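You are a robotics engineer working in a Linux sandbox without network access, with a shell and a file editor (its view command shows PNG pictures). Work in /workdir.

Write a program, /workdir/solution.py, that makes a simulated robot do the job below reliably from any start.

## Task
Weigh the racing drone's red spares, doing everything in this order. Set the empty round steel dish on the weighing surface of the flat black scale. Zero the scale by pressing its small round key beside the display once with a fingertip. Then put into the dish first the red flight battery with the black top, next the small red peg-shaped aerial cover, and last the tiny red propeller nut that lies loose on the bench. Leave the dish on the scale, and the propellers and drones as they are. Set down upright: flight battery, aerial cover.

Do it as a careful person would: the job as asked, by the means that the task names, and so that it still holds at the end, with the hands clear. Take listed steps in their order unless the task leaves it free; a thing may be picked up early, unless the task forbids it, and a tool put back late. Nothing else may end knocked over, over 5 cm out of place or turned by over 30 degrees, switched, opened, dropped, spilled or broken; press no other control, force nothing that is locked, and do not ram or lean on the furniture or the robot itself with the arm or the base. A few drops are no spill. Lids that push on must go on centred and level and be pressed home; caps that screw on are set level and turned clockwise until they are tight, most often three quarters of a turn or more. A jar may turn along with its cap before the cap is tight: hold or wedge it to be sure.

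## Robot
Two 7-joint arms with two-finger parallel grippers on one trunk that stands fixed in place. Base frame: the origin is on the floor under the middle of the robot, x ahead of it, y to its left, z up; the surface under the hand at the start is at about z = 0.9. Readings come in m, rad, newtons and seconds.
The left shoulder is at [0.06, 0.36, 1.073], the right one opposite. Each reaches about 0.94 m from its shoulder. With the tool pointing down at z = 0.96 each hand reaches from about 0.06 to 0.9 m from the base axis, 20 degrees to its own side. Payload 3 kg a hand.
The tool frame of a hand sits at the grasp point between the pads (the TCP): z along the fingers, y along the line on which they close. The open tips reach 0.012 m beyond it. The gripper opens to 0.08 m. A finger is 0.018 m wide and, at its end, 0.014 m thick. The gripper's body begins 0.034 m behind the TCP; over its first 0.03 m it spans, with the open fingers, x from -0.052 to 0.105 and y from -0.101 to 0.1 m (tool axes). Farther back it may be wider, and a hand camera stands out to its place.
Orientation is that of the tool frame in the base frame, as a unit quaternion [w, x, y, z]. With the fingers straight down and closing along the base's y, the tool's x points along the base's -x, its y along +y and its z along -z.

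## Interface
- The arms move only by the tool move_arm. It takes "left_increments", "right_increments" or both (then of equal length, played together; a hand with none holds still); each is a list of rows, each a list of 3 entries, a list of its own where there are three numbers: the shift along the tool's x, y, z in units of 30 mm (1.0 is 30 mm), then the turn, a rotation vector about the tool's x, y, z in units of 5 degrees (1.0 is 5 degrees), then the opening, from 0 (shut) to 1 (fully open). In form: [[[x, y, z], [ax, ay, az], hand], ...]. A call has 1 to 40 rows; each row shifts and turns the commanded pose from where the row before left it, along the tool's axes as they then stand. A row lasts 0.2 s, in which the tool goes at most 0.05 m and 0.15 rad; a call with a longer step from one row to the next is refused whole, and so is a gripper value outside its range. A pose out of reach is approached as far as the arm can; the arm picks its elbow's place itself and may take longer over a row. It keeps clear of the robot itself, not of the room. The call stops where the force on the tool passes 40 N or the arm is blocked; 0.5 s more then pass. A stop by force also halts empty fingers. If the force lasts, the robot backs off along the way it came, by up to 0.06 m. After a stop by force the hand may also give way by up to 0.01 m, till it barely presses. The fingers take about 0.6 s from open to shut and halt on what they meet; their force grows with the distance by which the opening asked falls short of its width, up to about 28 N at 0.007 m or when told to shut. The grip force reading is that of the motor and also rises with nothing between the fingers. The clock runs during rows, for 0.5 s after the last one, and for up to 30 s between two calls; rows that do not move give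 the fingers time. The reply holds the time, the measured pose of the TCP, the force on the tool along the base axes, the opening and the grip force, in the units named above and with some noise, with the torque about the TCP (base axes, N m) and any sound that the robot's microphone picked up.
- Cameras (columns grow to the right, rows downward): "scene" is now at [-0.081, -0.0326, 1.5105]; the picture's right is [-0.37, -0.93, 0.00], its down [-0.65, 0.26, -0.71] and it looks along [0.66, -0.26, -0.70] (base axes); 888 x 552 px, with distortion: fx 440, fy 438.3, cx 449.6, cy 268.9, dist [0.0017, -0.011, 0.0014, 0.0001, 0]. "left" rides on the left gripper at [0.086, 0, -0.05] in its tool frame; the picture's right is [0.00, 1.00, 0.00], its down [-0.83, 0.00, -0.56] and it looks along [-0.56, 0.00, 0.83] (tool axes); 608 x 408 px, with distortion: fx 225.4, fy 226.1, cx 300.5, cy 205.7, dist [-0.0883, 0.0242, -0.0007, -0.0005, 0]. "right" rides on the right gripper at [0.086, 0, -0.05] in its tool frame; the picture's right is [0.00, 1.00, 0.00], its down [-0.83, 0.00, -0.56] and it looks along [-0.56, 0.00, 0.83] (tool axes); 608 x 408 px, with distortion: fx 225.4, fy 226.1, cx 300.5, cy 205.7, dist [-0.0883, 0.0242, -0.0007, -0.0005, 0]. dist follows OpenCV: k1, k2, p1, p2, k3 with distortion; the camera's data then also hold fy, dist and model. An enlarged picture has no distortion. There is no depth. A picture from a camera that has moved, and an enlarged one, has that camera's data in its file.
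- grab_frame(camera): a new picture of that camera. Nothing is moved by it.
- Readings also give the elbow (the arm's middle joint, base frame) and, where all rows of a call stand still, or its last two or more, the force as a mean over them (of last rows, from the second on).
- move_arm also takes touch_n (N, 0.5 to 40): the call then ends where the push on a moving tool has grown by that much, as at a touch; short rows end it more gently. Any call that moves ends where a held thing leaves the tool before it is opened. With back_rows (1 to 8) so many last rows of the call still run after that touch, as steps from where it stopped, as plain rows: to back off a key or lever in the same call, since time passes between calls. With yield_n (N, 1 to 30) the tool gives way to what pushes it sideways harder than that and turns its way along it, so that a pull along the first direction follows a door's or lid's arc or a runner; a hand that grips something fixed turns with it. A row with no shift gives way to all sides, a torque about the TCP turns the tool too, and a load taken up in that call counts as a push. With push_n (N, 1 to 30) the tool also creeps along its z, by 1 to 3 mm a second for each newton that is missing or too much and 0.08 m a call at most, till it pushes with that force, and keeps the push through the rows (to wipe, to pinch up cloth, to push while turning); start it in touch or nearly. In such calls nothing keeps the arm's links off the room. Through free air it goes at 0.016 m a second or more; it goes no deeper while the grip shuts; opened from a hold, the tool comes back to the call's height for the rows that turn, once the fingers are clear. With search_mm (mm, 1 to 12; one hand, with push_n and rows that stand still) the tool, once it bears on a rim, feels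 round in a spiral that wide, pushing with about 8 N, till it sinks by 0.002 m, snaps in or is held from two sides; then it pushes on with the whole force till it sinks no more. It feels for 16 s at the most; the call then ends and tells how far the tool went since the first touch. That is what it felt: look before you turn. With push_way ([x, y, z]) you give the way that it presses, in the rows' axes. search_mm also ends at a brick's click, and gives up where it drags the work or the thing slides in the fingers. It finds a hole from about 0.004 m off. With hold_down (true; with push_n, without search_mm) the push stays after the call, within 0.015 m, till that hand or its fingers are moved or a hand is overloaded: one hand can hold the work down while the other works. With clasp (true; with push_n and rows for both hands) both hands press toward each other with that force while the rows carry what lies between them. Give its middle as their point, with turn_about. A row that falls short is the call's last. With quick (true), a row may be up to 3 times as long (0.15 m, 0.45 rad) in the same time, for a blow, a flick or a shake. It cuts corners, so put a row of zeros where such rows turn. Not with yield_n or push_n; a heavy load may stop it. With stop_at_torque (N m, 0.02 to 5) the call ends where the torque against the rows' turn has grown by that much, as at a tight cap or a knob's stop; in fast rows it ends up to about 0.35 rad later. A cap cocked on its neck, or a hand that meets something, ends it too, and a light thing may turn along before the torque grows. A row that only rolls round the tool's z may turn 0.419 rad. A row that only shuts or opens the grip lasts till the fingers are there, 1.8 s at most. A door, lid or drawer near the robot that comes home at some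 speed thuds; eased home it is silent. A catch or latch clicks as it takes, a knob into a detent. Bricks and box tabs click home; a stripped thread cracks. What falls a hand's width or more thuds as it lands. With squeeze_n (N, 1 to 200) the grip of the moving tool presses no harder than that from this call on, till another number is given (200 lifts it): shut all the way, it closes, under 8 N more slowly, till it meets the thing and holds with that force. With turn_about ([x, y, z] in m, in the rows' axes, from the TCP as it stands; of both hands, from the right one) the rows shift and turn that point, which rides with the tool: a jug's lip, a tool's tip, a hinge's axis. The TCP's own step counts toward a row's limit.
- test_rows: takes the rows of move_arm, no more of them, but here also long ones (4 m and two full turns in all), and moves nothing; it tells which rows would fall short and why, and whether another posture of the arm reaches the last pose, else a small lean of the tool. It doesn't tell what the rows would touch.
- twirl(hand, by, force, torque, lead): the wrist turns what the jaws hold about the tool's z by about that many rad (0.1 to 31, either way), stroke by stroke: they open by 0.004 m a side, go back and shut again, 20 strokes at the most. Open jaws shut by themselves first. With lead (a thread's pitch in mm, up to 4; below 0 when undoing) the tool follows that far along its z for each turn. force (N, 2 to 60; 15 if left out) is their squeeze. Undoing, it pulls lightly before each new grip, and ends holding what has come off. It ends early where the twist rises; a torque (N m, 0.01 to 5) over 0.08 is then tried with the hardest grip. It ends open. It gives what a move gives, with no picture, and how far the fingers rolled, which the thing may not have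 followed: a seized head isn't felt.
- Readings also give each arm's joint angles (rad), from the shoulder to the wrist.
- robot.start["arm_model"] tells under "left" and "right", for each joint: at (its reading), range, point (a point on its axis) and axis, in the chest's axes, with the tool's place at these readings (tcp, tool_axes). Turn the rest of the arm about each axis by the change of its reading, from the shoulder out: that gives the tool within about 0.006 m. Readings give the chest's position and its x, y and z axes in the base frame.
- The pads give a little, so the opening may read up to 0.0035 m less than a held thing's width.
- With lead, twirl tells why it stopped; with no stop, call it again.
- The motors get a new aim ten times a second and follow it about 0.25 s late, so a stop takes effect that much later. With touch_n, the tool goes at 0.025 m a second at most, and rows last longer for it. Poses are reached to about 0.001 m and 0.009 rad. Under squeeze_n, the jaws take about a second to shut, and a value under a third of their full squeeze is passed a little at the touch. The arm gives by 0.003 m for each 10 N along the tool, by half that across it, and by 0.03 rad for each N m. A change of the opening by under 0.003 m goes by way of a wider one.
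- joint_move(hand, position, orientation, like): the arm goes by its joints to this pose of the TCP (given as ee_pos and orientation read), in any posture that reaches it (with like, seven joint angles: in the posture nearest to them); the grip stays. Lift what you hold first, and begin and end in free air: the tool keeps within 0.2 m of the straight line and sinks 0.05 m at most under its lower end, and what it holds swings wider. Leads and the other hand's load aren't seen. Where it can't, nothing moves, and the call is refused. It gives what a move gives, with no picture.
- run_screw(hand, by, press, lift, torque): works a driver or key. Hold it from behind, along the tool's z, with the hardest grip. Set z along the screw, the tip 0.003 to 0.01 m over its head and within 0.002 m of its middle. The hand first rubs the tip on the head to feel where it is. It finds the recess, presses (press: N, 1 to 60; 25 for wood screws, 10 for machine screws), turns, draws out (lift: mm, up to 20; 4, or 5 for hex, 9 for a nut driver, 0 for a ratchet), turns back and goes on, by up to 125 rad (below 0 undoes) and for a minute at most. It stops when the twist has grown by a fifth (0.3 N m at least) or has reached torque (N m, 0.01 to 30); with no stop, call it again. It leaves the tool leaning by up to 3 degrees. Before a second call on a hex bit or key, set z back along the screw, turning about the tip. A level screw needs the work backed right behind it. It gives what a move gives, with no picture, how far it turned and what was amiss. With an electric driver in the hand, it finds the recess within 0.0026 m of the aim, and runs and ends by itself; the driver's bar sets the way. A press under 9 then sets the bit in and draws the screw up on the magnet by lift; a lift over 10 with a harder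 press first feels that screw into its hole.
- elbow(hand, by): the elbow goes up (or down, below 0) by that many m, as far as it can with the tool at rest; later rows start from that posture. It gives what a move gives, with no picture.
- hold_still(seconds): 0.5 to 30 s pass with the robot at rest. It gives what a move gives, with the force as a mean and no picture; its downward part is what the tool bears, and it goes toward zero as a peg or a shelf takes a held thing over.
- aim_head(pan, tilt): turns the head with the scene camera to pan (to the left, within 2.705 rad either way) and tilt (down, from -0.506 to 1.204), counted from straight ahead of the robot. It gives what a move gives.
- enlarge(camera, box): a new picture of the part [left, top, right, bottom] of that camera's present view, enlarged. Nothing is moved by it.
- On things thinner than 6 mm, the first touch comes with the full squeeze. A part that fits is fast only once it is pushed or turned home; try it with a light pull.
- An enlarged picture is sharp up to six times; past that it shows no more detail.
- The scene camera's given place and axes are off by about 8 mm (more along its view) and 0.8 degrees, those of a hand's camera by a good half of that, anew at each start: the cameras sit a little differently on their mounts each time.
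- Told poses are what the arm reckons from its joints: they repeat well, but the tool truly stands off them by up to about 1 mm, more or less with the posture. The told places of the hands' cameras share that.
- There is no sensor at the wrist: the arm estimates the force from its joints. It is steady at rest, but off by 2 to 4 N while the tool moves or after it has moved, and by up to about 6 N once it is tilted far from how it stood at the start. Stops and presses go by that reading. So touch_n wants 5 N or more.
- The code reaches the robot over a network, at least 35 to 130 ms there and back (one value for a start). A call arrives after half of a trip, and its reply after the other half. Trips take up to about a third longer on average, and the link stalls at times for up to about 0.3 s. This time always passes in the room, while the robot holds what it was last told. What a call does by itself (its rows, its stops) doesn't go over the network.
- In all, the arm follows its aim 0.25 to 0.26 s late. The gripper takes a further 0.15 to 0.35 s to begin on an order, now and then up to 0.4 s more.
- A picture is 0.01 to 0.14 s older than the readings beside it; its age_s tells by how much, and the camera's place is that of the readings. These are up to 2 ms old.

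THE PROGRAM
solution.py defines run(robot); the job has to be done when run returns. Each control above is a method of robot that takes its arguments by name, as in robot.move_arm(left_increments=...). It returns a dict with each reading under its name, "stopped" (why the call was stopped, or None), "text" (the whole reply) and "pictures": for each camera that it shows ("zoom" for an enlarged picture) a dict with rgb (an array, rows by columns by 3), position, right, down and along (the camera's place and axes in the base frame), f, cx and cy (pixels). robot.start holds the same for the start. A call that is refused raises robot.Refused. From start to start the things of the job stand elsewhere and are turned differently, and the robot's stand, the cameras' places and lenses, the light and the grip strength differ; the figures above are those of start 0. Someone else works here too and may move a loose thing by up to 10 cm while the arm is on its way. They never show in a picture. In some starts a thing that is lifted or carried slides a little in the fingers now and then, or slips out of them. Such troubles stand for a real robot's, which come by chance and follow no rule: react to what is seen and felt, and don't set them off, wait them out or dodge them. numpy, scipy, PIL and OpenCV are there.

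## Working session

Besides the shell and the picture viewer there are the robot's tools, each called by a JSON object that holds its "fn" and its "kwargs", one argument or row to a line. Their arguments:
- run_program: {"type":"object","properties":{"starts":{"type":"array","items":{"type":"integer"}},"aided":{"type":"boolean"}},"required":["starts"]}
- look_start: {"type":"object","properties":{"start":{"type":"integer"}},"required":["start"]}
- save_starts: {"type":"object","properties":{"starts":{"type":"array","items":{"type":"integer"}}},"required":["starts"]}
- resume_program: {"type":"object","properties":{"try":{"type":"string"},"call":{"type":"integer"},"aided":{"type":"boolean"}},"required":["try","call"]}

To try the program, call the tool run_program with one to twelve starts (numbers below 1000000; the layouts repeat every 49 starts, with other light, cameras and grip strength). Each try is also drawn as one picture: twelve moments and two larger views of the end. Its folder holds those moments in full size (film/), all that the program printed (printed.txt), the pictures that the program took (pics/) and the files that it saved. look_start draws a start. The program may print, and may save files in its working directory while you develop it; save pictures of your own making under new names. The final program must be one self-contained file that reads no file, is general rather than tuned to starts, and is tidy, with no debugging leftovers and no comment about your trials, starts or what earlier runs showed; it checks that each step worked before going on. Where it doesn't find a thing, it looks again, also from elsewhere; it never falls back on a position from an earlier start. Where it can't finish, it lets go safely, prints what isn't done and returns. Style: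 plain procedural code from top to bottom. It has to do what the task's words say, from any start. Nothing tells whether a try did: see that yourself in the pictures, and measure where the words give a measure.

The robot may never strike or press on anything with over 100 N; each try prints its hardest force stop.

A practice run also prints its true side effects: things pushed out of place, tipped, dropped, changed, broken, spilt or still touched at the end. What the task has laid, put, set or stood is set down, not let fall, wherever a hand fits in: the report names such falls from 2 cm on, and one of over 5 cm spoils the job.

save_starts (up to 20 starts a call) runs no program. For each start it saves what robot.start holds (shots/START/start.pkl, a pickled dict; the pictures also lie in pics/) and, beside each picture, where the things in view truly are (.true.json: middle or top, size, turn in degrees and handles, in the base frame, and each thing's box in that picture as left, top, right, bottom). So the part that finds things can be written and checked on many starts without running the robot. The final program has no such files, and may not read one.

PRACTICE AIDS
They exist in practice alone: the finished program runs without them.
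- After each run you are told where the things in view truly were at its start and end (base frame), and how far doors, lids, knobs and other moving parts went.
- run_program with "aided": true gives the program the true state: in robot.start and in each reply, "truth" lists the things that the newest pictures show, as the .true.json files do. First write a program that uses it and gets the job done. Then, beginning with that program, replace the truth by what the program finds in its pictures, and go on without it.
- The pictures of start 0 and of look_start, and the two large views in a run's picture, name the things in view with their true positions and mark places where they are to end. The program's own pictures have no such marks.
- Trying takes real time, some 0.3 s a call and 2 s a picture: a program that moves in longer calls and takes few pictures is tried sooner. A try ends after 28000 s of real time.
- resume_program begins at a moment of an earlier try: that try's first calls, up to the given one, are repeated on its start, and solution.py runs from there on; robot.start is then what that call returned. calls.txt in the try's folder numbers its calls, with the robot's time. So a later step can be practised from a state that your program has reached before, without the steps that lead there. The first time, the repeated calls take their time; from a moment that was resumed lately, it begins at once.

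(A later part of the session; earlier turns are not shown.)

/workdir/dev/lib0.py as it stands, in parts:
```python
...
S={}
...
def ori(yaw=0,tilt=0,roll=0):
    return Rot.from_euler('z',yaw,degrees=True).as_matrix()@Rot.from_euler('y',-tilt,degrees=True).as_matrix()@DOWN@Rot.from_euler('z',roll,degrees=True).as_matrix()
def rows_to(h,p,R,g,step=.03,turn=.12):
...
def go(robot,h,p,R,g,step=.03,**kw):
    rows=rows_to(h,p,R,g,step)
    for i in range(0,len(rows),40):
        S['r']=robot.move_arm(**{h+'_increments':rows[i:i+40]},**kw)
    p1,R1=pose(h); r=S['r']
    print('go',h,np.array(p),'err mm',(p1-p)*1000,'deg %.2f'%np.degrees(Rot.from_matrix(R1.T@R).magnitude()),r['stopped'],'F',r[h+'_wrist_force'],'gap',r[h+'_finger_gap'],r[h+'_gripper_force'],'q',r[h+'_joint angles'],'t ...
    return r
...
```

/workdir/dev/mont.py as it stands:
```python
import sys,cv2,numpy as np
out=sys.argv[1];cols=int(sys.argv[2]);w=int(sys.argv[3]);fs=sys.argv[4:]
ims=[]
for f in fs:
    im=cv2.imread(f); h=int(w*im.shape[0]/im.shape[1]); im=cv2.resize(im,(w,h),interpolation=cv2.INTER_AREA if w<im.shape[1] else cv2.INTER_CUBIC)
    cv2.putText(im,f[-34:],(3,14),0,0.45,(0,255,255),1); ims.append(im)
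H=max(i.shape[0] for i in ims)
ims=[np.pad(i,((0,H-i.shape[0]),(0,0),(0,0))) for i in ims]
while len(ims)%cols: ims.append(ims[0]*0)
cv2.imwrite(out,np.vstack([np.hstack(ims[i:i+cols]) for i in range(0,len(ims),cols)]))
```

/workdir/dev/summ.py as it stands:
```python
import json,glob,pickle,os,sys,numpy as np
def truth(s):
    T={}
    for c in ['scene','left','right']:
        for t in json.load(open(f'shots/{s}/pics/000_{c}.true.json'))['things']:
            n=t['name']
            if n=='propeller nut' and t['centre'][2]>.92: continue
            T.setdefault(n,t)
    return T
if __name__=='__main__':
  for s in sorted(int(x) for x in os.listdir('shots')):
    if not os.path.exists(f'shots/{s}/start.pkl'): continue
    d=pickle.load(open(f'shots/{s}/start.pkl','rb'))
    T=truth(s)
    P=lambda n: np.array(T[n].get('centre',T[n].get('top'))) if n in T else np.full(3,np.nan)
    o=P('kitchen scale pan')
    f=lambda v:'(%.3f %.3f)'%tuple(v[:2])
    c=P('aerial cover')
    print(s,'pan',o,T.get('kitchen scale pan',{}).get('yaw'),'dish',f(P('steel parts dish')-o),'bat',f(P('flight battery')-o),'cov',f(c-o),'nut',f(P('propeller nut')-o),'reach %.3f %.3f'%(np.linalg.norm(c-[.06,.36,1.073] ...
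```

View /workdir/tmp/a.png

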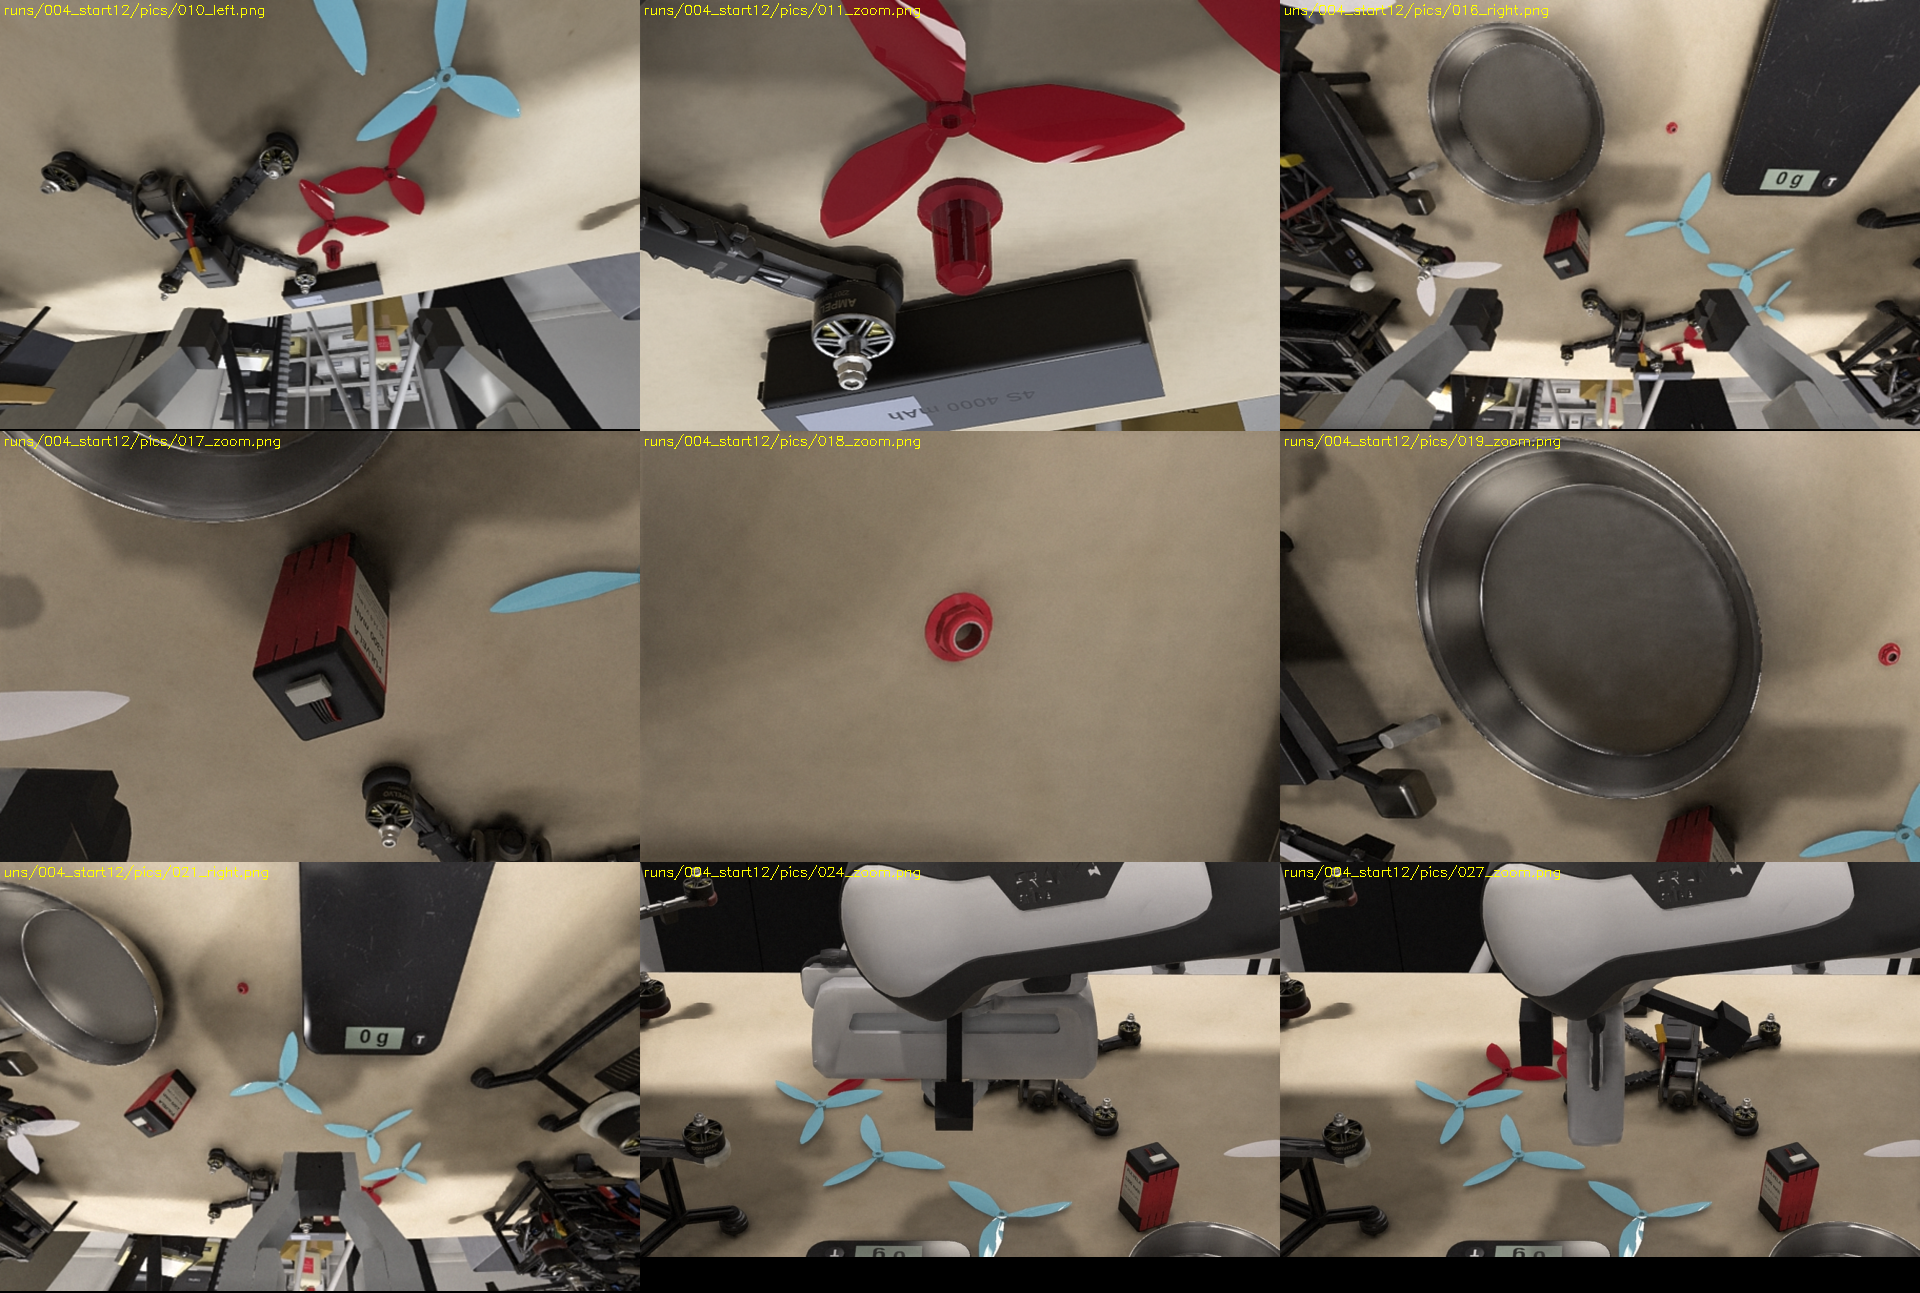

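View /workdir/runs/004_start12/film.png

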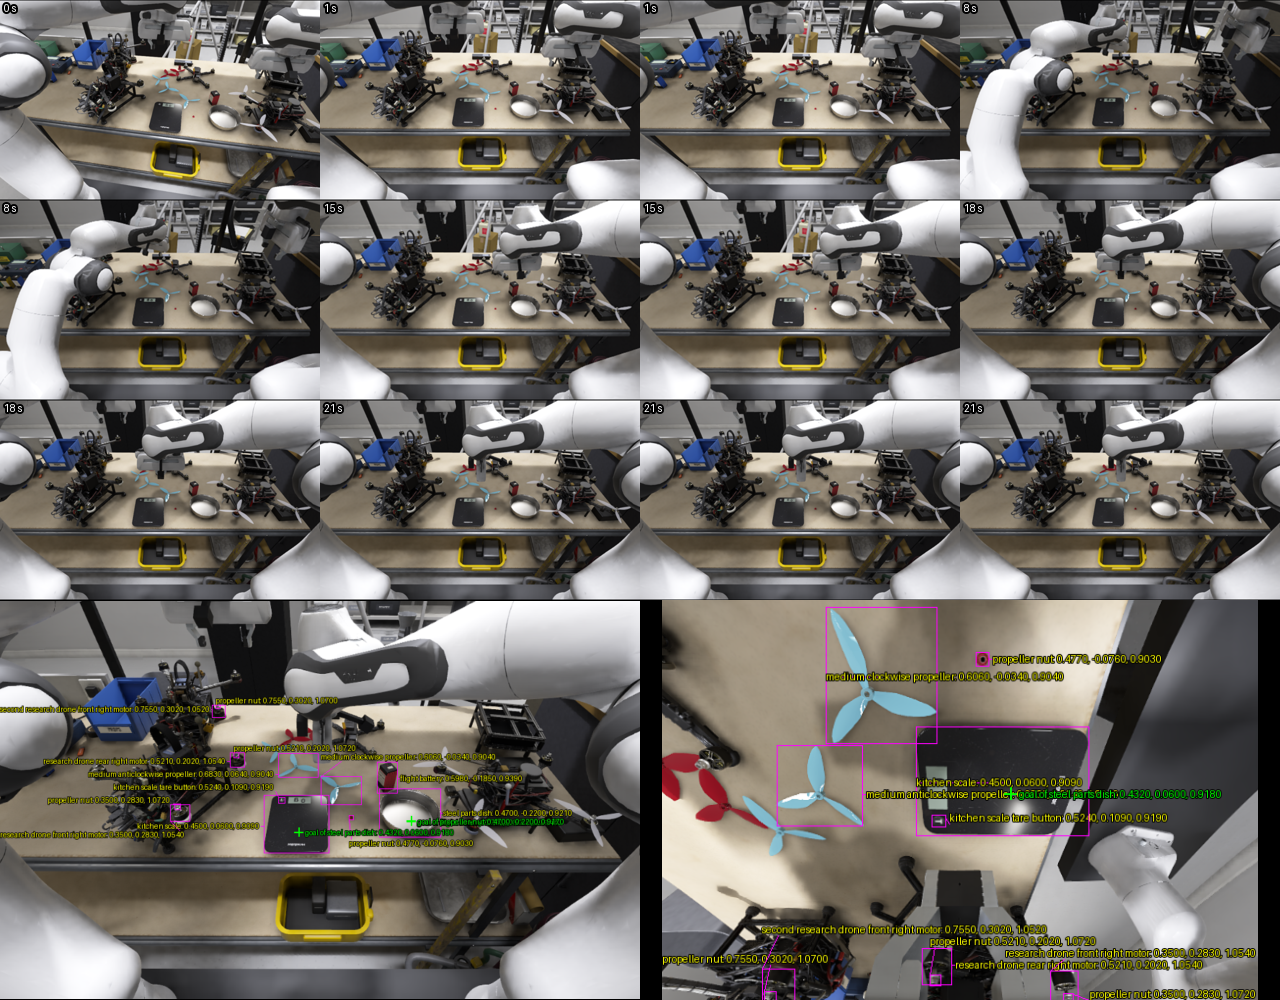

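```bash
cd /workdir; cat > dev/map.py <<'E'
import json,glob,os,numpy as np,sys
sys.path.insert(0,'dev')
from summ import truth
A={}
for s in os.listdir('shots'):
    if not os.path.exists(f'shots/{s}/start.pkl'): continue
    T=truth(s); o=np.array(T['kitchen scale pan']['top']);o[2]=0
    for f in glob.glob(f'shots/{s}/pics/*.true.json'):
        for t in json.load(open(f))['things']:
            if t['name'] in('flight battery','dish','steel parts dish'):continue
            p=np.array(t.get('centre',t.get('top')))-o
            A.setdefault((t['name'],tuple(np.round(p[:2]/.02))),(np.round(p,3).tolist(),t.get('size'),t.get('yaw'),t.get('foot_top_z')))
for k in sorted(A): print(k[0],*A[k])
E
python3 dev/map.py | grep -v "motor"; python3 dev/map.py | grep "far racing"; cat runs/004_start12/pics/010_left.json
```

```text
aerial cover [0.495, -0.037, 0.914] [0.026, 0.026, 0.029] -90.0 [0.9, 0.929]
kitchen scale [0.018, 0.0, 0.909] [0.15, 0.19, 0.018] 90.0 [0.9, 0.918]
kitchen scale pan [0.0, 0.0, 0.918] [0.126, 0.11] 90.0 None
kitchen scale tare button [0.092, 0.048, 0.919] None None None
large anticlockwise propeller [-0.06, -0.413, 0.986] [0.128, 0.146, 0.007] -150.0 [0.982, 0.99]
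large clockwise propeller [0.184, -0.393, 0.986] [0.128, 0.146, 0.007] -22.0 [0.982, 0.989]
medium anticlockwise propeller [0.251, 0.004, 0.904] [0.11, 0.126, 0.007] -105.0 [0.9, 0.907]
medium anticlockwise propeller [0.35, 0.074, 0.904] [0.11, 0.126, 0.007] -68.0 [0.9, 0.907]
propeller nut [-0.082, 0.223, 1.072] [0.012, 0.01, 0.007] -90.0 [1.068, 1.075]
propeller nut [-0.043, -0.403, 0.993] [0.012, 0.01, 0.007] -90.0 [0.989, 0.996]
propeller nut [0.05, -0.162, 0.903] [0.012, 0.01, 0.007] 7.0 [0.9, 0.907]
propeller nut [0.045, -0.136, 0.903] [0.012, 0.01, 0.007] -90.0 [0.9, 0.907]
propeller nut [0.052, -0.17, 0.903] [0.012, 0.01, 0.007] 150.0 [0.9, 0.907]
propeller nut [0.089, 0.141, 1.072] [0.012, 0.01, 0.007] -90.0 [1.068, 1.075]
propeller nut [0.092, 0.142, 1.072] [0.012, 0.01, 0.007] -90.0 [1.068, 1.075]
propeller nut [0.166, -0.385, 0.993] [0.012, 0.01, 0.007] -90.0 [0.989, 0.996]
propeller nut [0.213, 0.362, 1.072] [0.012, 0.01, 0.007] -90.0 [1.068, 1.075]
propeller nut [0.305, -0.219, 0.936] [0.012, 0.01, 0.007] -90.0 [0.932, 0.939]
propeller nut [0.323, 0.242, 1.07] [0.012, 0.01, 0.007] -90.0 [1.066, 1.073]
propeller nut [0.481, -0.268, 0.936] [0.012, 0.01, 0.007] -90.0 [0.932, 0.939]
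research drone [0.066, 0.297, 1.032] [0.349, 0.354, 0.263] -90.0 [0.9, 1.163]
sensor frame [0.383, -0.653, 0.953] [0.201, 0.239, 0.107] -90.0 [0.9, 1.007]
survey drone [0.079, -0.539, 1.004] [0.342, 0.279, 0.209] -90.0 [0.9, 1.109]
far racing drone front right motor [0.305, -0.219, 0.919] None None None
far racing drone rear right motor [0.481, -0.268, 0.919] None None None
{"position": [0.7116, 0.0815, 1.0856], "right": [0.3395, 0.9406, 0.001], "down": [0.6737, -0.2439, 0.6976], "along": [0.6564, -0.2361, -0.7165], "f": 225.4, "cx": 300.5, "cy": 205.7, "fy": 226.1, "dist": [-0.0883, 0.0242, -0.0007, -0.0005, 0], "model": "radial", "age_s": 0.034}
```

```bash
cd /workdir; cat > dev/cam.py <<'E'
import json,cv2,numpy as np
np.set_printoptions(precision=4,suppress=True,linewidth=200)
def load(f):
    f=f.replace('.png','')
    c=json.load(open(f+'.json'))
    for k in ('position','right','down','along','dist'):
        if k in c: c[k]=np.array(c[k],float)
    c['rgb']=cv2.imread(f+'.png')[...,::-1].copy()
    return c
def K(c): return np.array([[c['f'],0,c['cx']],[0,c.get('fy',c['f']),c['cy']],[0,0,1]])
def project(c,P):
    d=np.atleast_2d(P)-c['position']
    X=np.stack([d@c['right'],d@c['down'],d@c['along']],1)
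    return cv2.projectPoints(X,np.zeros(3),np.zeros(3),K(c),np.array(c.get('dist',np.zeros(5)),float))[0].reshape(-1,2)
def rays(c,uv):
    n=cv2.undistortPoints(np.array(uv,float).reshape(-1,1,2),K(c),np.array(c.get('dist',np.zeros(5)),float)).reshape(-1,2)
    return n[:,:1]*c['right']+n[:,1:]*c['down']+c['along']
def onz(c,uv,z):
    d=rays(c,uv); return c['position']+d*((z-c['position'][2])/d[:,2:])
E
cat > /tmp/t.py <<'E'
import sys;sys.path.insert(0,'dev')
from cam import *
o=np.array([.927,.024,0])
a=load('runs/004_start12/pics/005_zoom');b=load('runs/004_start12/pics/011_zoom')
print('cover top',onz(a,[433,764-549],.929)-o,onz(b,[(965-640)*.95,280*.95],.929)-o)
print('motor nut',onz(a,[533,716-549],.939)-o,onz(b,[(852-640)*.95,382*.95],.939)-o)
print('front motor nut',onz(a,[433,923-549],.939)-o)
print('bat foot',onz(a,[[338,765-549],[630,766-549]],.9)-o,onz(b,[(1135-640)*.95,263*.95],.9)-o)
for z in(.925,.93,.935):print('bat top',z,onz(a,[[338,709-549],[340,669-549]],z)-o,onz(b,[[(1150-640)*.95,335*.95],[(1165-640)*.95,395*.95]],z)-o)
print('prop',onz(a,[[408,863-549],[275,834-549],[526,820-549]],.907)-o)
E
python3 /tmp/t.py
python3 - <<'E'
import cv2
a=cv2.imread('/workdir/runs/004_start12/pics/005_zoom.png')[190:310,373:493]
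b=cv2.imread('/workdir/runs/004_start12/pics/011_zoom.png')[155:295,235:375]
import numpy as np
cv2.imwrite('/workdir/tmp/a.png',np.hstack([cv2.resize(x,(600,600),interpolation=cv2.INTER_CUBIC) for x in (a,b)]))
E
```

```text
cover top [[0.0255 0.0063 0.929 ]] [[ 0.0112 -0.0024  0.929 ]]
motor nut [[ 0.0496 -0.0375  0.939 ]] [[ 0.0395 -0.0494  0.939 ]]
front motor nut [[-0.1156  0.0034  0.939 ]]
bat foot [[ 0.0756  0.0513  0.9   ]
 [ 0.0747 -0.0824  0.9   ]] [[0.0634 0.0444 0.9   ]]
bat top 0.925 [[0.0816 0.0505 0.925 ]
 [0.1192 0.0513 0.925 ]] [[0.0681 0.0439 0.925 ]
 [0.111  0.0424 0.925 ]]
bat top 0.93 [[0.0724 0.0499 0.93  ]
 [0.1097 0.0507 0.93  ]] [[0.0593 0.0443 0.93  ]
 [0.1008 0.0429 0.93  ]]
bat top 0.935 [[0.0632 0.0493 0.935 ]
 [0.1001 0.05   0.935 ]] [[0.0504 0.0447 0.935 ]
 [0.0906 0.0433 0.935 ]]
prop [[-0.0195  0.0166  0.907 ]
 [ 0.0041  0.0752  0.907 ]
 [ 0.0158 -0.0344  0.907 ]]
```

View /workdir/tmp/a.png

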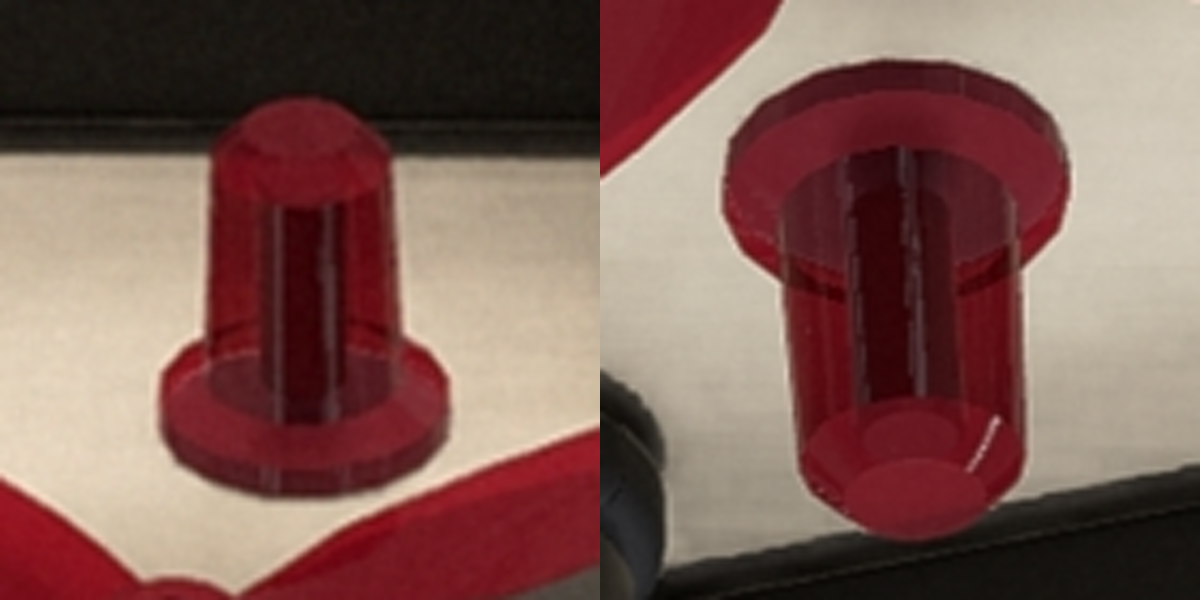

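```bash
cd /workdir; cat dev/lib0.py > solution.py; cat >> solution.py <<'E'
def run(robot):
    S['r']=robot.start
    S['r']=robot.aim_head(pan=0,tilt=.75)
    go(robot,'right',[.45,-.42,1.3],ori(0),1)
    for p,o in [([.6,.05,1.2],(0,-20)),([.55,.05,1.2],(-70,-10)),([.6,.0,1.15],(-140,-10)),([.5,.15,1.25],(40,-25)),([.4,.2,1.27],(0,-30)),([.5,.25,1.27],(0,-30)),([.6,.3,1.27],(0,-30)),([.42,.35,1.27],(0,-30)),([.35,.3,1.27],(0,-20)),([.68,.2,1.25],(0,-20)),([.55,.42,1.3],(0,-25))]:
        go(robot,'left',p,ori(*o),1)
        robot.grab_frame(camera='left')
    go(robot,'left',[.45,.42,1.35],ori(0),1)
    robot.grab_frame(camera='scene')
    robot.enlarge(camera='scene',box=[100,170,420,400])
    for p,o in [([.55,-.15,1.2],(0,-20)),([.5,-.2,1.2],(-60,-10)),([.55,-.1,1.15],(60,-10)),([.6,-.05,1.15],(130,0)),([.45,.02,1.1],(90,15)),([.33,.05,1.1],(80,15)),([.6,.02,1.1],(100,15)),([.68,.0,1.1],(110,10)),([.5,-.05,1.15],(0,0)),([.5,-.15,1.1],(-75,10)),([.4,-.15,1.1],(-60,10)),([.5,-.35,1.25],(0,-30)),([.6,-.4,1.25],(0,-30))]:
        go(robot,'right',p,ori(*o),1)
        robot.grab_frame(camera='right')
    r=robot.test_rows(right_increments=rows_to('right',[.92,-.03,.93],ori(20,50),1,.2,.5))
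    print(r)
E
```

```text
(no output)
```

{"fn": "run_program", "kwargs": {
  "starts": [12],
  "aided": true
}}

```text
start 12: the program ran to its end; ended at 68 s after 54 calls; force stops 0; side effects: none; picture: runs/005_start12/film.png
truly, at the start (base frame, m): steel parts dish middle [0.47, -0.22, 0.921], turned -90.0 degrees; kitchen scale pan top [0.432, 0.06, 0.918], turned 90.0 degrees; kitchen scale tare button middle [0.524, 0.109, 0.919], slid to -0.0 (shut 0.0, open 0.002); flight battery middle [0.598, -0.185, 0.939], turned -156.0 degrees; dish top [0.47, -0.22, 0.914], turned -90.0 degrees; aerial cover middle [0.927, 0.024, 0.914], turned -90.0 degrees; propeller nut middle [0.477, -0.076, 0.903], turned -90.0 degrees; propeller nut middle [0.389, -0.342, 0.993], turned -90.0 degrees; propeller nut middle [0.521, 0.202, 1.072], turned -90.0 degrees; large anticlockwise propeller middle [0.372, -0.353, 0.986], turned -150.0 degrees; propeller nut middle [0.599, -0.325, 0.993], turned -90.0 degrees; large clockwise propeller middle [0.617, -0.333, 0.986], turned -22.0 degrees; survey drone front right motor middle [0.389, -0.342, 0.976], turned to 0.0 degrees (shut 0.0, open 360.0); research drone rear right motor middle [0.521, 0.202, 1.054], turned to -0.0 degrees (shut 0.0, open 360.0); survey drone front left motor middle [0.599, -0.325, 0.976], turned to 0.0 degrees (shut 0.0, open 360.0); survey drone middle [0.511, -0.478, 1.004], turned -90.0 degrees
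truly, at the end (base frame, m): steel parts dish middle [0.47, -0.22, 0.921], turned -90.0 degrees; kitchen scale pan top [0.432, 0.06, 0.918], turned 90.0 degrees; kitchen scale tare button middle [0.524, 0.109, 0.919], slid to -0.0 (shut 0.0, open 0.002); flight battery middle [0.598, -0.185, 0.939], turned -156.0 degrees; dish top [0.47, -0.22, 0.914], turned -90.0 degrees; aerial cover middle [0.927, 0.024, 0.914], turned -90.0 degrees; propeller nut middle [0.477, -0.076, 0.903], turned -90.0 degrees; propeller nut middle [0.599, -0.325, 0.993], turned -90.0 degrees; large clockwise propeller middle [0.617, -0.333, 0.986], turned -22.0 degrees; survey drone front left motor middle [0.599, -0.325, 0.976], turned to 0.0 degrees (shut 0.0, open 360.0); propeller nut middle [0.48, 0.512, 1.072], turned -90.0 degrees; survey drone middle [0.511, -0.478, 1.004], turned -90.0 degrees; research drone front left motor middle [0.48, 0.512, 1.054], turned to -0.0 degrees (shut 0.0, open 360.0); propeller nut middle [0.35, 0.283, 1.072], turned -90.0 degrees; usb plug middle [0.398, 0.452, 1.019], turned -122.0 degrees; propeller nut middle [0.389, -0.342, 0.993], turned -90.0 degrees
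truly, parts that move: kitchen scale tare button slides from 0 (shut) to 2 (open) mm: -0 at the start, -0 to -0 on the way, -0 at the end; survey drone front right motor turns from 0 (shut) to 360 (open) degrees: 0 at the start, 0 to 0 on the way, 0 at the end; research drone rear right motor turns from 0 (shut) to 360 (open) degrees: -0 at the start, -0 to -0 on the way, -0 at the end; survey drone front left motor turns from 0 (shut) to 360 (open) degrees: 0 at the start, 0 to 0 on the way, 0 at the end; research drone front right motor turns from 0 (shut) to 360 (open) degrees: -0 at the start, -0 to -0 on the way, -0 at the end; far racing drone front left motor turns from 0 (shut) to 360 (open) degrees: -0 at the start, -0 to -0 on the way, -0 at the end; far racing drone front right motor turns from 0 (shut) to 360 (open) degrees: -0 at the start, -0 to -0 on the way, -0 at the end; research drone rear left motor turns from 0 (shut) to 360 (open) degrees: -0 at the start, -0 to -0 on the way, -0 at the end
n reach', 'every row is in reach': '', 'truth': [{'name': 'steel parts dish', 'centre': [0.47, -0.22, 0.921], 'size': [0.15, 0.146, 0.042], 'yaw': -90.0, 'tilt': 0, 'foot_top_z': [0.9, 0.942]}, {'name': 'kitchen scale pan', 'top': [0.432, 0.06, 0.918], 'size': [0.126, 0.11], 'yaw': 90.0}, {'name': 'kitchen scale tare button', 'centre': [0.524, 0.109, 0.919], 'handles': [[0.524, 0.109, 0.921]], 'moves': 'slides', 'axis': [0.0, 0.0, -1.0], 'now': -0.0, 'shut_open': [0.0, 0.002]}, {'name': 'flight battery', 'centre': [0.598, -0.185, 0.939], 'size': [0.039, 0.042, 0.079], 'yaw': -156.0, 'tilt': 0, 'foot_top_z': [0.9, 0.979]}, {'name': 'dish', 'top': [0.47, -0.22, 0.914], 'size': [0.094, 0.094], 'yaw': -90.0}, {'name': 'aerial cover', 'centre': [0.927, 0.024, 0.914],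 'size': [0.026, 0.026, 0.029], 'yaw': -90.0, 'tilt': 0, 'foot_top_z': [0.9, 0.929]}, {'name': 'propeller nut', 'centre': [0.477, -0.076, 0.903], 'size': [0.012, 0.01, 0.007], 'yaw': -90.0, 'tilt': 0, 'foot_top_z': [0.9, 0.907]}, {'name': 'propeller nut', 'centre': [0.599, -0.325, 0.993], 'size': [0.012, 0.01, 0.007], 'yaw': -90.0, 'tilt': 0, 'foot_top_z': [0.989, 0.996]}, {'name': 'large clockwise propeller', 'centre': [0.617, -0.333, 0.986], 'size': [0.128, 0.146, 0.007], 'yaw': -22.0, 'tilt': 0, 'foot_top_z': [0.982, 0.989]}, {'name': 'survey drone front left motor', 'centre': [0.599, -0.325, 0.976], 'handles': [[0.599, -0.325, 0.975]], 'moves': 'turns', 'axis': [0.0, 0.0, 1.0], 'pivot': [0.599, -0.325, 0.966], 'now': 0.0, 'shut_open': [0.0, 360.0]}, {'name': 'propeller nut', 'centre': [0.48, 0.512, 1.072], 'size': [0.012, 0.01, 0.007], 'yaw': -90.0, 'tilt': 0, 'foot_top_z': [1.068, 1.075]}, {'name': 'survey drone', 'centre': [0.511, -0.478, 1.004], 'size': [0.342, 0.279, 0.209], 'yaw': -90.0, 'tilt': 0, 'foot_top_z': [0.9, 1.109]}, {'name': 'research drone front left motor', 'centre': [0.48, 0.512, 1.054], 'handles': [[0.48, 0.512, 1.053]], 'moves': 'turns', 'axis': [0.0, 0.0, 1.0], 'pivot': [0.48, 0.512, 1.043], 'now': -0.0, 'shut_open': [0.0, 360.0]}, {'name': 'propeller nut', 'centre': [0.35, 0.283, 1.072], 'size': [0.012, 0.01, 0.007], 'yaw': -90.0, 'tilt': 0, 'foot_top_z': [1.068, 1.075]}, {'name': 'usb plug', 'centre': [0.398, 0.452, 1.019], 'size': [0.027, 0.009, 0.026], 'yaw': -122.0, 'tilt': 90, 'foot_top_z': [1.014, 1.024]}, {'name': 'propeller nut', 'centre': [0.389, -0.342, 0.993], 'size': [0.012, 0.01, 0.007], 'yaw': -90.0, 'tilt': 0, 'foot_top_z': [0.989, 0.996]}], 'pictures': {}}
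```

```bash
cd /workdir; cut -c1-230 runs/005_start12/printed.txt | tail -8; ls runs/005_start12/pics/*.png | xargs -n1 basename | tr '\n' ' '; P=runs/005_start12/pics; python3 dev/mont.py tmp/a.png 2 800 $(ls $P/*left.png | sed -n '7p') $P/*zoom.png $(ls $P/*right.png | sed -n '6p;13p')
```

```text
go right [0.6  0.02 1.1 ] err mm [-0.3  0.1  0.2] deg 0.37 None F [0.0, -0.9, -0.3] gap 0.08 0.1 q [0.244, 0.29, 0.351, 1.667, 0.161, 1.11, -1.23] t 52.8 []
go right [0.68 0.   1.1 ] err mm [-0.3  0.  -0.2] deg 0.30 None F [-0.1, 0.2, 1.8] gap 0.08 0.0 q [0.253, 0.546, 0.321, 1.264, 0.012, 1.321, -1.398] t 54.1 []
go right [ 0.5  -0.05  1.15] err mm [ 0.5  0.8 -1. ] deg 0.26 None F [0.2, -0.4, 0.9] gap 0.08 0.1 q [0.377, -0.075, 0.232, 1.951, 0.014, 1.258, 0.604] t 58.2 []
go right [ 0.5  -0.15  1.1 ] err mm [-0.7 -0.4  0.6] deg 0.16 None F [-0.2, 0.6, 0.2] gap 0.08 0.0 q [0.229, -0.187, 0.262, 2.192, -0.136, 1.173, 1.852] t 61.2 []
go right [ 0.4  -0.15  1.1 ] err mm [ 0.7 -0.6 -0.5] deg 0.28 None F [0.8, -1.2, 0.7] gap 0.08 0.1 q [0.328, -0.489, 0.267, 2.477, -0.059, 1.143, 1.634] t 62.7 []
go right [ 0.5  -0.35  1.25] err mm [-0.6  0.7  0.7] deg 0.44 None F [-0.7, 0.1, 0.8] gap 0.08 0.0 q [0.29, 0.005, -0.274, 1.559, 0.017, 2.107, 0.019] t 65.7 []
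go right [ 0.6  -0.4   1.25] err mm [0.7 0.3 0.2] deg 0.41 None F [1.5, -0.7, 0.8] gap 0.08 0.0 q [0.154, 0.435, -0.319, 0.983, 0.054, 2.262, -0.147] t 68.0 []
{'stopped': None, 'text': 'every row is in reach', 'every row is in reach': '', 'truth': [{'name': 'steel parts dish', 'centre': [0.47, -0.22, 0.921], 'size': [0.15, 0.146, 0.042], 'yaw': -90.0, 'tilt': 0, 'foot_top_z': [0.9, 0.94
000_left.png 000_right.png 000_scene.png 004_left.png 007_left.png 009_left.png 012_left.png 014_left.png 016_left.png 019_left.png 021_left.png 023_left.png 026_left.png 028_left.png 030_scene.png 031_zoom.png 033_right.png 036_right.png 038_right.png 041_right.png 043_right.png 045_right.png 048_right.png 050_right.png 053_right.png 055_right.png 057_right.png 060_right.png 062_right.png 
```

View /workdir/tmp/a.png

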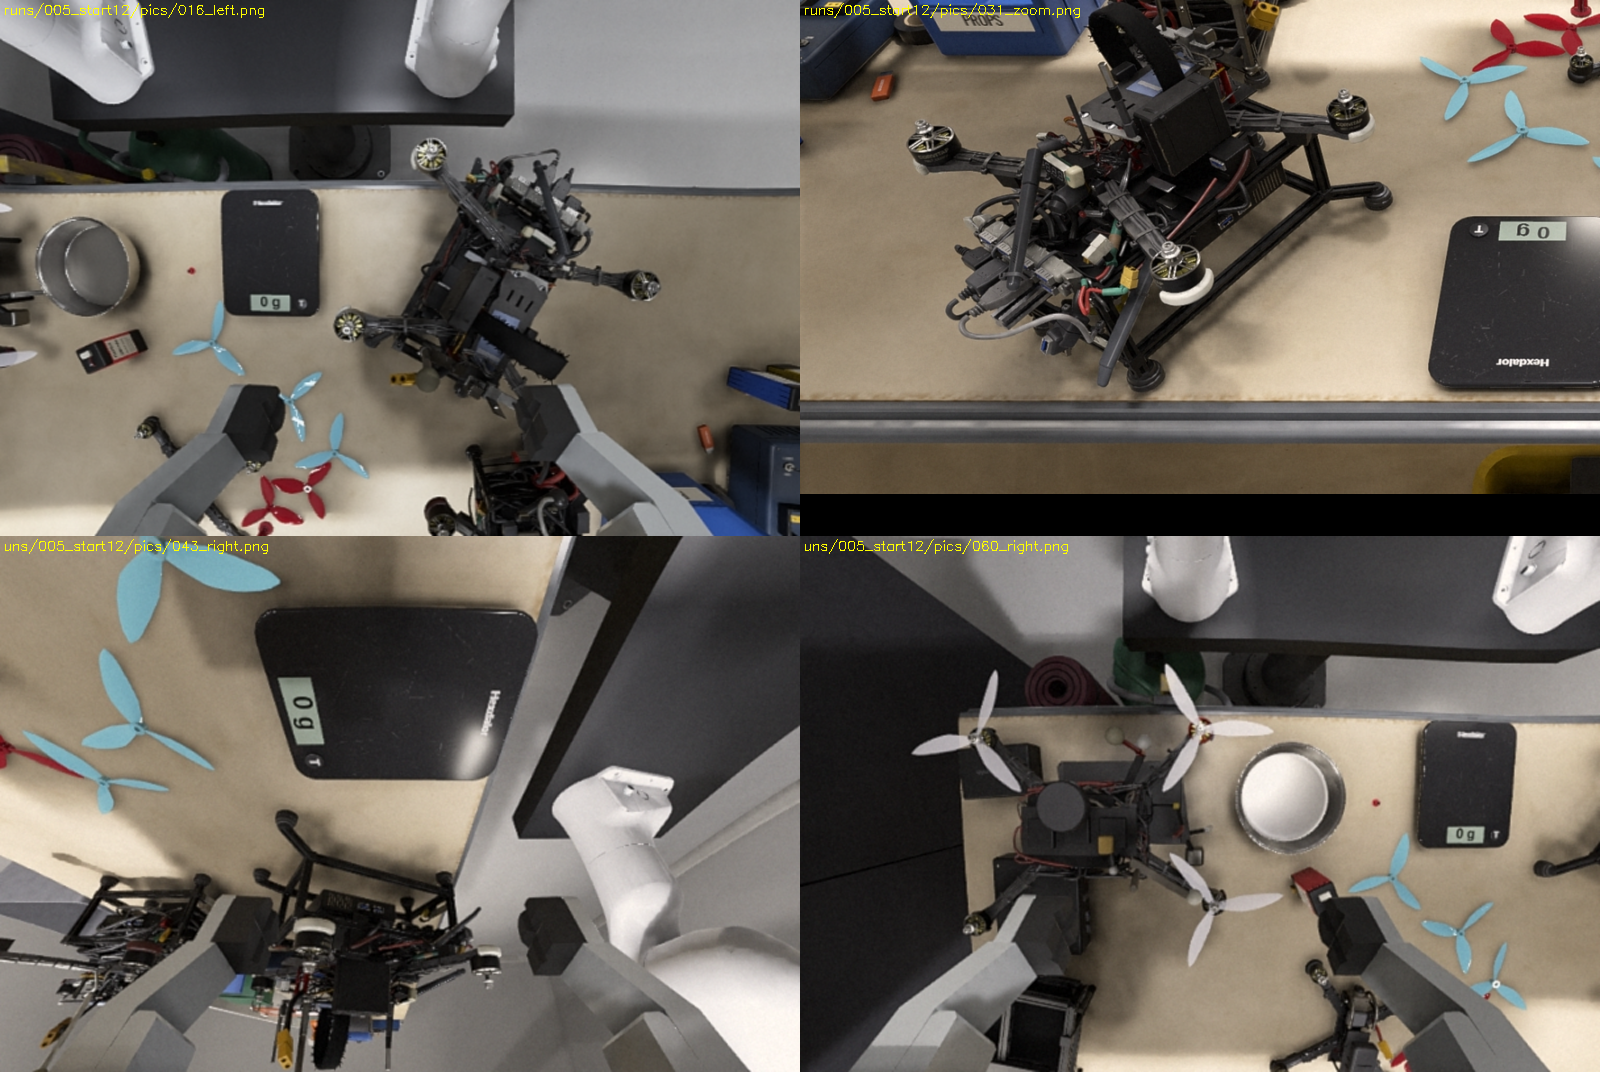

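```bash
cd /workdir; cat > dev/calib.py <<'E'
import sys;sys.path.insert(0,'dev')
from cam import *
import glob,time,itertools
from scipy.spatial.transform import Rotation as Rot
from scipy.optimize import least_squares
def feats(c,hand=True):
    g=cv2.cvtColor(c['rgb'],cv2.COLOR_RGB2GRAY)
    g=(255*(g/255.)**.7).astype(np.uint8)
    k,d=cv2.SIFT_create(contrastThreshold=.02,enable_precise_upscale=True).detectAndCompute(g,None)
    uv=np.array([p.pt for p in k]);sz=np.array([p.size for p in k])
    n=cv2.undistortPoints(uv.reshape(-1,1,2),K(c),np.array(c.get('dist',np.zeros(5)),float)).reshape(-1,2)
    d=np.sqrt(d/d.sum(1,keepdims=True))
    ok=sz<14
    return np.c_[n,np.ones(len(n))][ok],d[ok]
def axes(c): return np.stack([c['right'],c['down'],c['along']],1)
def fix(c,x):
    A=axes(c);c=dict(c);c['position']=c['position']+A@x[:3];A=A@Rot.from_rotvec(x[3:]).as_matrix()
    c['right'],c['down'],c['along']=A.T;return c
def calib(cs):
    F=[feats(c) for c in cs];M=[]
    for i,j in itertools.combinations(range(len(cs)),2):
        m=cv2.BFMatcher().knnMatch(F[i][1],F[j][1],k=2)
        m=np.array([(a.queryIdx,a.trainIdx) for a,b in m if a.distance<.75*b.distance])
        if len(m)<5: continue
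        a,b=F[i][0][m[:,0]],F[j][0][m[:,1]]
        ok=np.linalg.norm(a-b,axis=1)>.02
        a=a/np.linalg.norm(a,axis=1,keepdims=True);b=b/np.linalg.norm(b,axis=1,keepdims=True)
        M.append([i,j,a[ok],b[ok]])
    def res(x,full=False):
        C=[fix(c,x) for c in cs];out=[]
        for i,j,a,b in M:
            da,db=a@axes(C[i]).T,b@axes(C[j]).T;t=C[j]['position']-C[i]['position']
            n=np.cross(da,db);e=(n@t)/np.sqrt((np.cross(t,da)**2).sum(1)+(np.cross(t,db)**2).sum(1))
            if full:
                s=(np.cross(t,db)*n).sum(1)/(n*n).sum(1);out.append((e*225,C[i]['position']+da*s[:,None],s))
            else: out.append(e*225)
        return out if full else np.concatenate(out+[x[:3]/.005*.3,x[3:]/.008*.3])
    x=np.zeros(6)
    for th in (8,1.5,.8):
        for m,(e,P,s) in zip(M,res(x,True)):
            ok=(abs(e)<th)&(s>.1)&(s<3);m[2]=m[2][ok];m[3]=m[3][ok]
        r=least_squares(res,x,loss='soft_l1',f_scale=.3,x_scale=.005);x=r.x
    sd=np.sqrt(np.diag(np.linalg.inv(r.jac.T@r.jac)))*r.fun.std()
    print('n',len(r.fun),'rms %.2f'%r.fun.std(),'x',x*1000,'sd',sd*1000)
    return x,np.vstack([P for e,P,s in res(x,True)])
if __name__=='__main__':
    for h in('left','right'):
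        cs=[load(f) for f in sorted(glob.glob(f'runs/005_start12/pics/*{h}.png'))]
        t=time.time();calib(cs[:5]);print(time.time()-t);calib(cs[1:5]);calib(cs[5:])
        x,P=calib(cs);np.savez(f'tmp/cal12_{h}',x=x,P=P)
E
python3 dev/calib.py
```

```text
n 466 rms 0.31 x [-1.5607 -5.7073  3.1863  3.3462  2.1451 -2.0256] sd [0.2095 0.3359 0.5208 0.6669 0.4726 0.8173]
0.4380984306335449
n 237 rms 0.30 x [-1.6757 -5.9219  3.8055  3.8636  2.7579 -4.6678] sd [0.3887 0.8831 3.2123 0.9538 0.8707 2.5168]
n 771 rms 0.26 x [ 4.0858 -6.5535  3.5891  4.7971  1.4776 -1.8433] sd [5.3851 0.7959 0.5981 0.7239 0.7524 0.3659]
n 1875 rms 0.28 x [-1.561  -5.4131  3.5708  4.0465  2.0012 -1.5539] sd [0.1279 0.1844 0.2348 0.3132 0.2383 0.2025]
n 225 rms 0.31 x [-0.4905  3.2349  7.8251 -1.0289  1.3578 -5.5926] sd [0.2665 0.6079 1.3336 0.8233 1.0982 2.0221]
0.38146018981933594
n 202 rms 0.32 x [-0.2531  2.8878  8.1913 -1.5627  0.4901 -3.956 ] sd [0.3124 0.7633 1.6871 0.8883 1.2378 2.2694]
n 412 rms 0.30 x [-0.6588  2.797   6.933  -1.7781  0.745  -5.1398] sd [0.1966 0.6504 0.4756 0.9911 0.4937 0.4817]
n 1051 rms 0.32 x [-0.8874  2.9971  7.0042 -1.9858  1.7028 -5.5708] sd [0.1312 0.2968 0.2232 0.5301 0.3092 0.2922]
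```

```bash
cd /workdir; cat > dev/carve.py <<'E'
import sys;sys.path.insert(0,'dev')
from calib import *
cs=[]
for h in('left','right'):
    x=np.load(f'tmp/cal12_{h}.npz')['x']
    cs+=[fix(load(f),x) for f in sorted(glob.glob(f'runs/00[45]_start12/pics/*{h}.png'))]
xs=np.arange(.28,1.06,.005);ys=np.arange(-.6,.55,.005);zs=np.arange(.905,1.175,.005)
G=np.stack(np.meshgrid(xs,ys,zs,indexing='ij'),-1).reshape(-1,3).astype(np.float32)
cnt=np.zeros(len(G),np.int8)
def proj(c,P):
    X=(P-c['position'])@axes(c);n=X[:,:2]/np.maximum(X[:,2:],1e-3);r2=(n*n).sum(1,keepdims=True);k=c['dist']
    ok=(X[:,2]>.02)&(r2[:,0]<3.3);n=n*(1+k[0]*r2+k[1]*r2*r2)
    return n*[c['f'],c['fy']]+[c['cx'],c['cy']],ok
for i,c in enumerate(cs):
    im=cv2.GaussianBlur(c['rgb'],(0,0),.7);hsv=cv2.cvtColor(im,cv2.COLOR_RGB2HSV)
    m=(hsv[...,0]>10)&(hsv[...,0]<28)&(hsv[...,1]>35)&(hsv[...,1]<110)&(hsv[...,2]>60)
    g=im.mean(2);sm=(cv2.dilate(g,np.ones((7,7)))-cv2.erode(g,np.ones((7,7)))<25)&(g>100)
    m=cv2.morphologyEx(m.astype(np.uint8),cv2.MORPH_OPEN,np.ones((4,4),np.uint8))|cv2.dilate(cv2.morphologyEx(sm.astype(np.uint8),cv2.MORPH_OPEN,np.ones((7,7),np.uint8)),np.ones((7,7),np.uint8))
    # fingers
    m[270:,:]&=((hsv[270:,:,1]>45)).astype(np.uint8);m[370:]=0
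    idx=np.nonzero(cnt<1)[0]
    uv,ok=proj(c,G[idx]);uv=np.round(np.clip(uv,-5,5000)).astype(int);ok&=(uv[:,0]>=0)&(uv[:,0]<608)&(uv[:,1]>=0)&(uv[:,1]<408)
    cnt[idx[ok]]+=m[uv[ok,1],uv[ok,0]].astype(np.int8)
occ=(cnt<1).reshape(len(xs),len(ys),len(zs))
np.savez('tmp/occ',occ=occ,xs=xs-.432,ys=ys-.06,zs=zs)
Hm=(occ*zs).max(2);v=cv2.applyColorMap(np.clip((Hm-.9)/.27*255,0,255).astype(np.uint8),cv2.COLORMAP_TURBO)
v=cv2.resize(v[::-1,::-1],None,fx=5,fy=5,interpolation=cv2.INTER_NEAREST)
for x in np.arange(-.1,.65,.1):
    r=int((xs[-1]-.432-x)/.001)+2;cv2.line(v,(0,r),(v.shape[1],r),(150,150,150),1);cv2.putText(v,'%.1f'%x,(0,r),0,.5,(255,255,255))
for y in np.arange(-.6,.5,.1):
    r=int((ys[-1]-.06-y)/.001)+2;cv2.line(v,(r,0),(r,v.shape[0]),(150,150,150),1);cv2.putText(v,'%.1f'%y,(r,12),0,.5,(255,255,255))
for i,z in enumerate(np.arange(.9,1.18,.03)):
    col=cv2.applyColorMap(np.uint8([[min(255,(z-.9)/.27*255)]]),cv2.COLORMAP_TURBO)[0,0].tolist();cv2.rectangle(v,(450+i*50,760),(500+i*50,780),col,-1);cv2.putText(v,'%.2f'%z,(452+i*50,775),0,.5,(255,255,255))
cv2.imwrite('tmp/a.png',v)
E
time python3 dev/carve.py
```

```text
real	0m3.843s
user	0m6.302s
sys	0m0.550s
```

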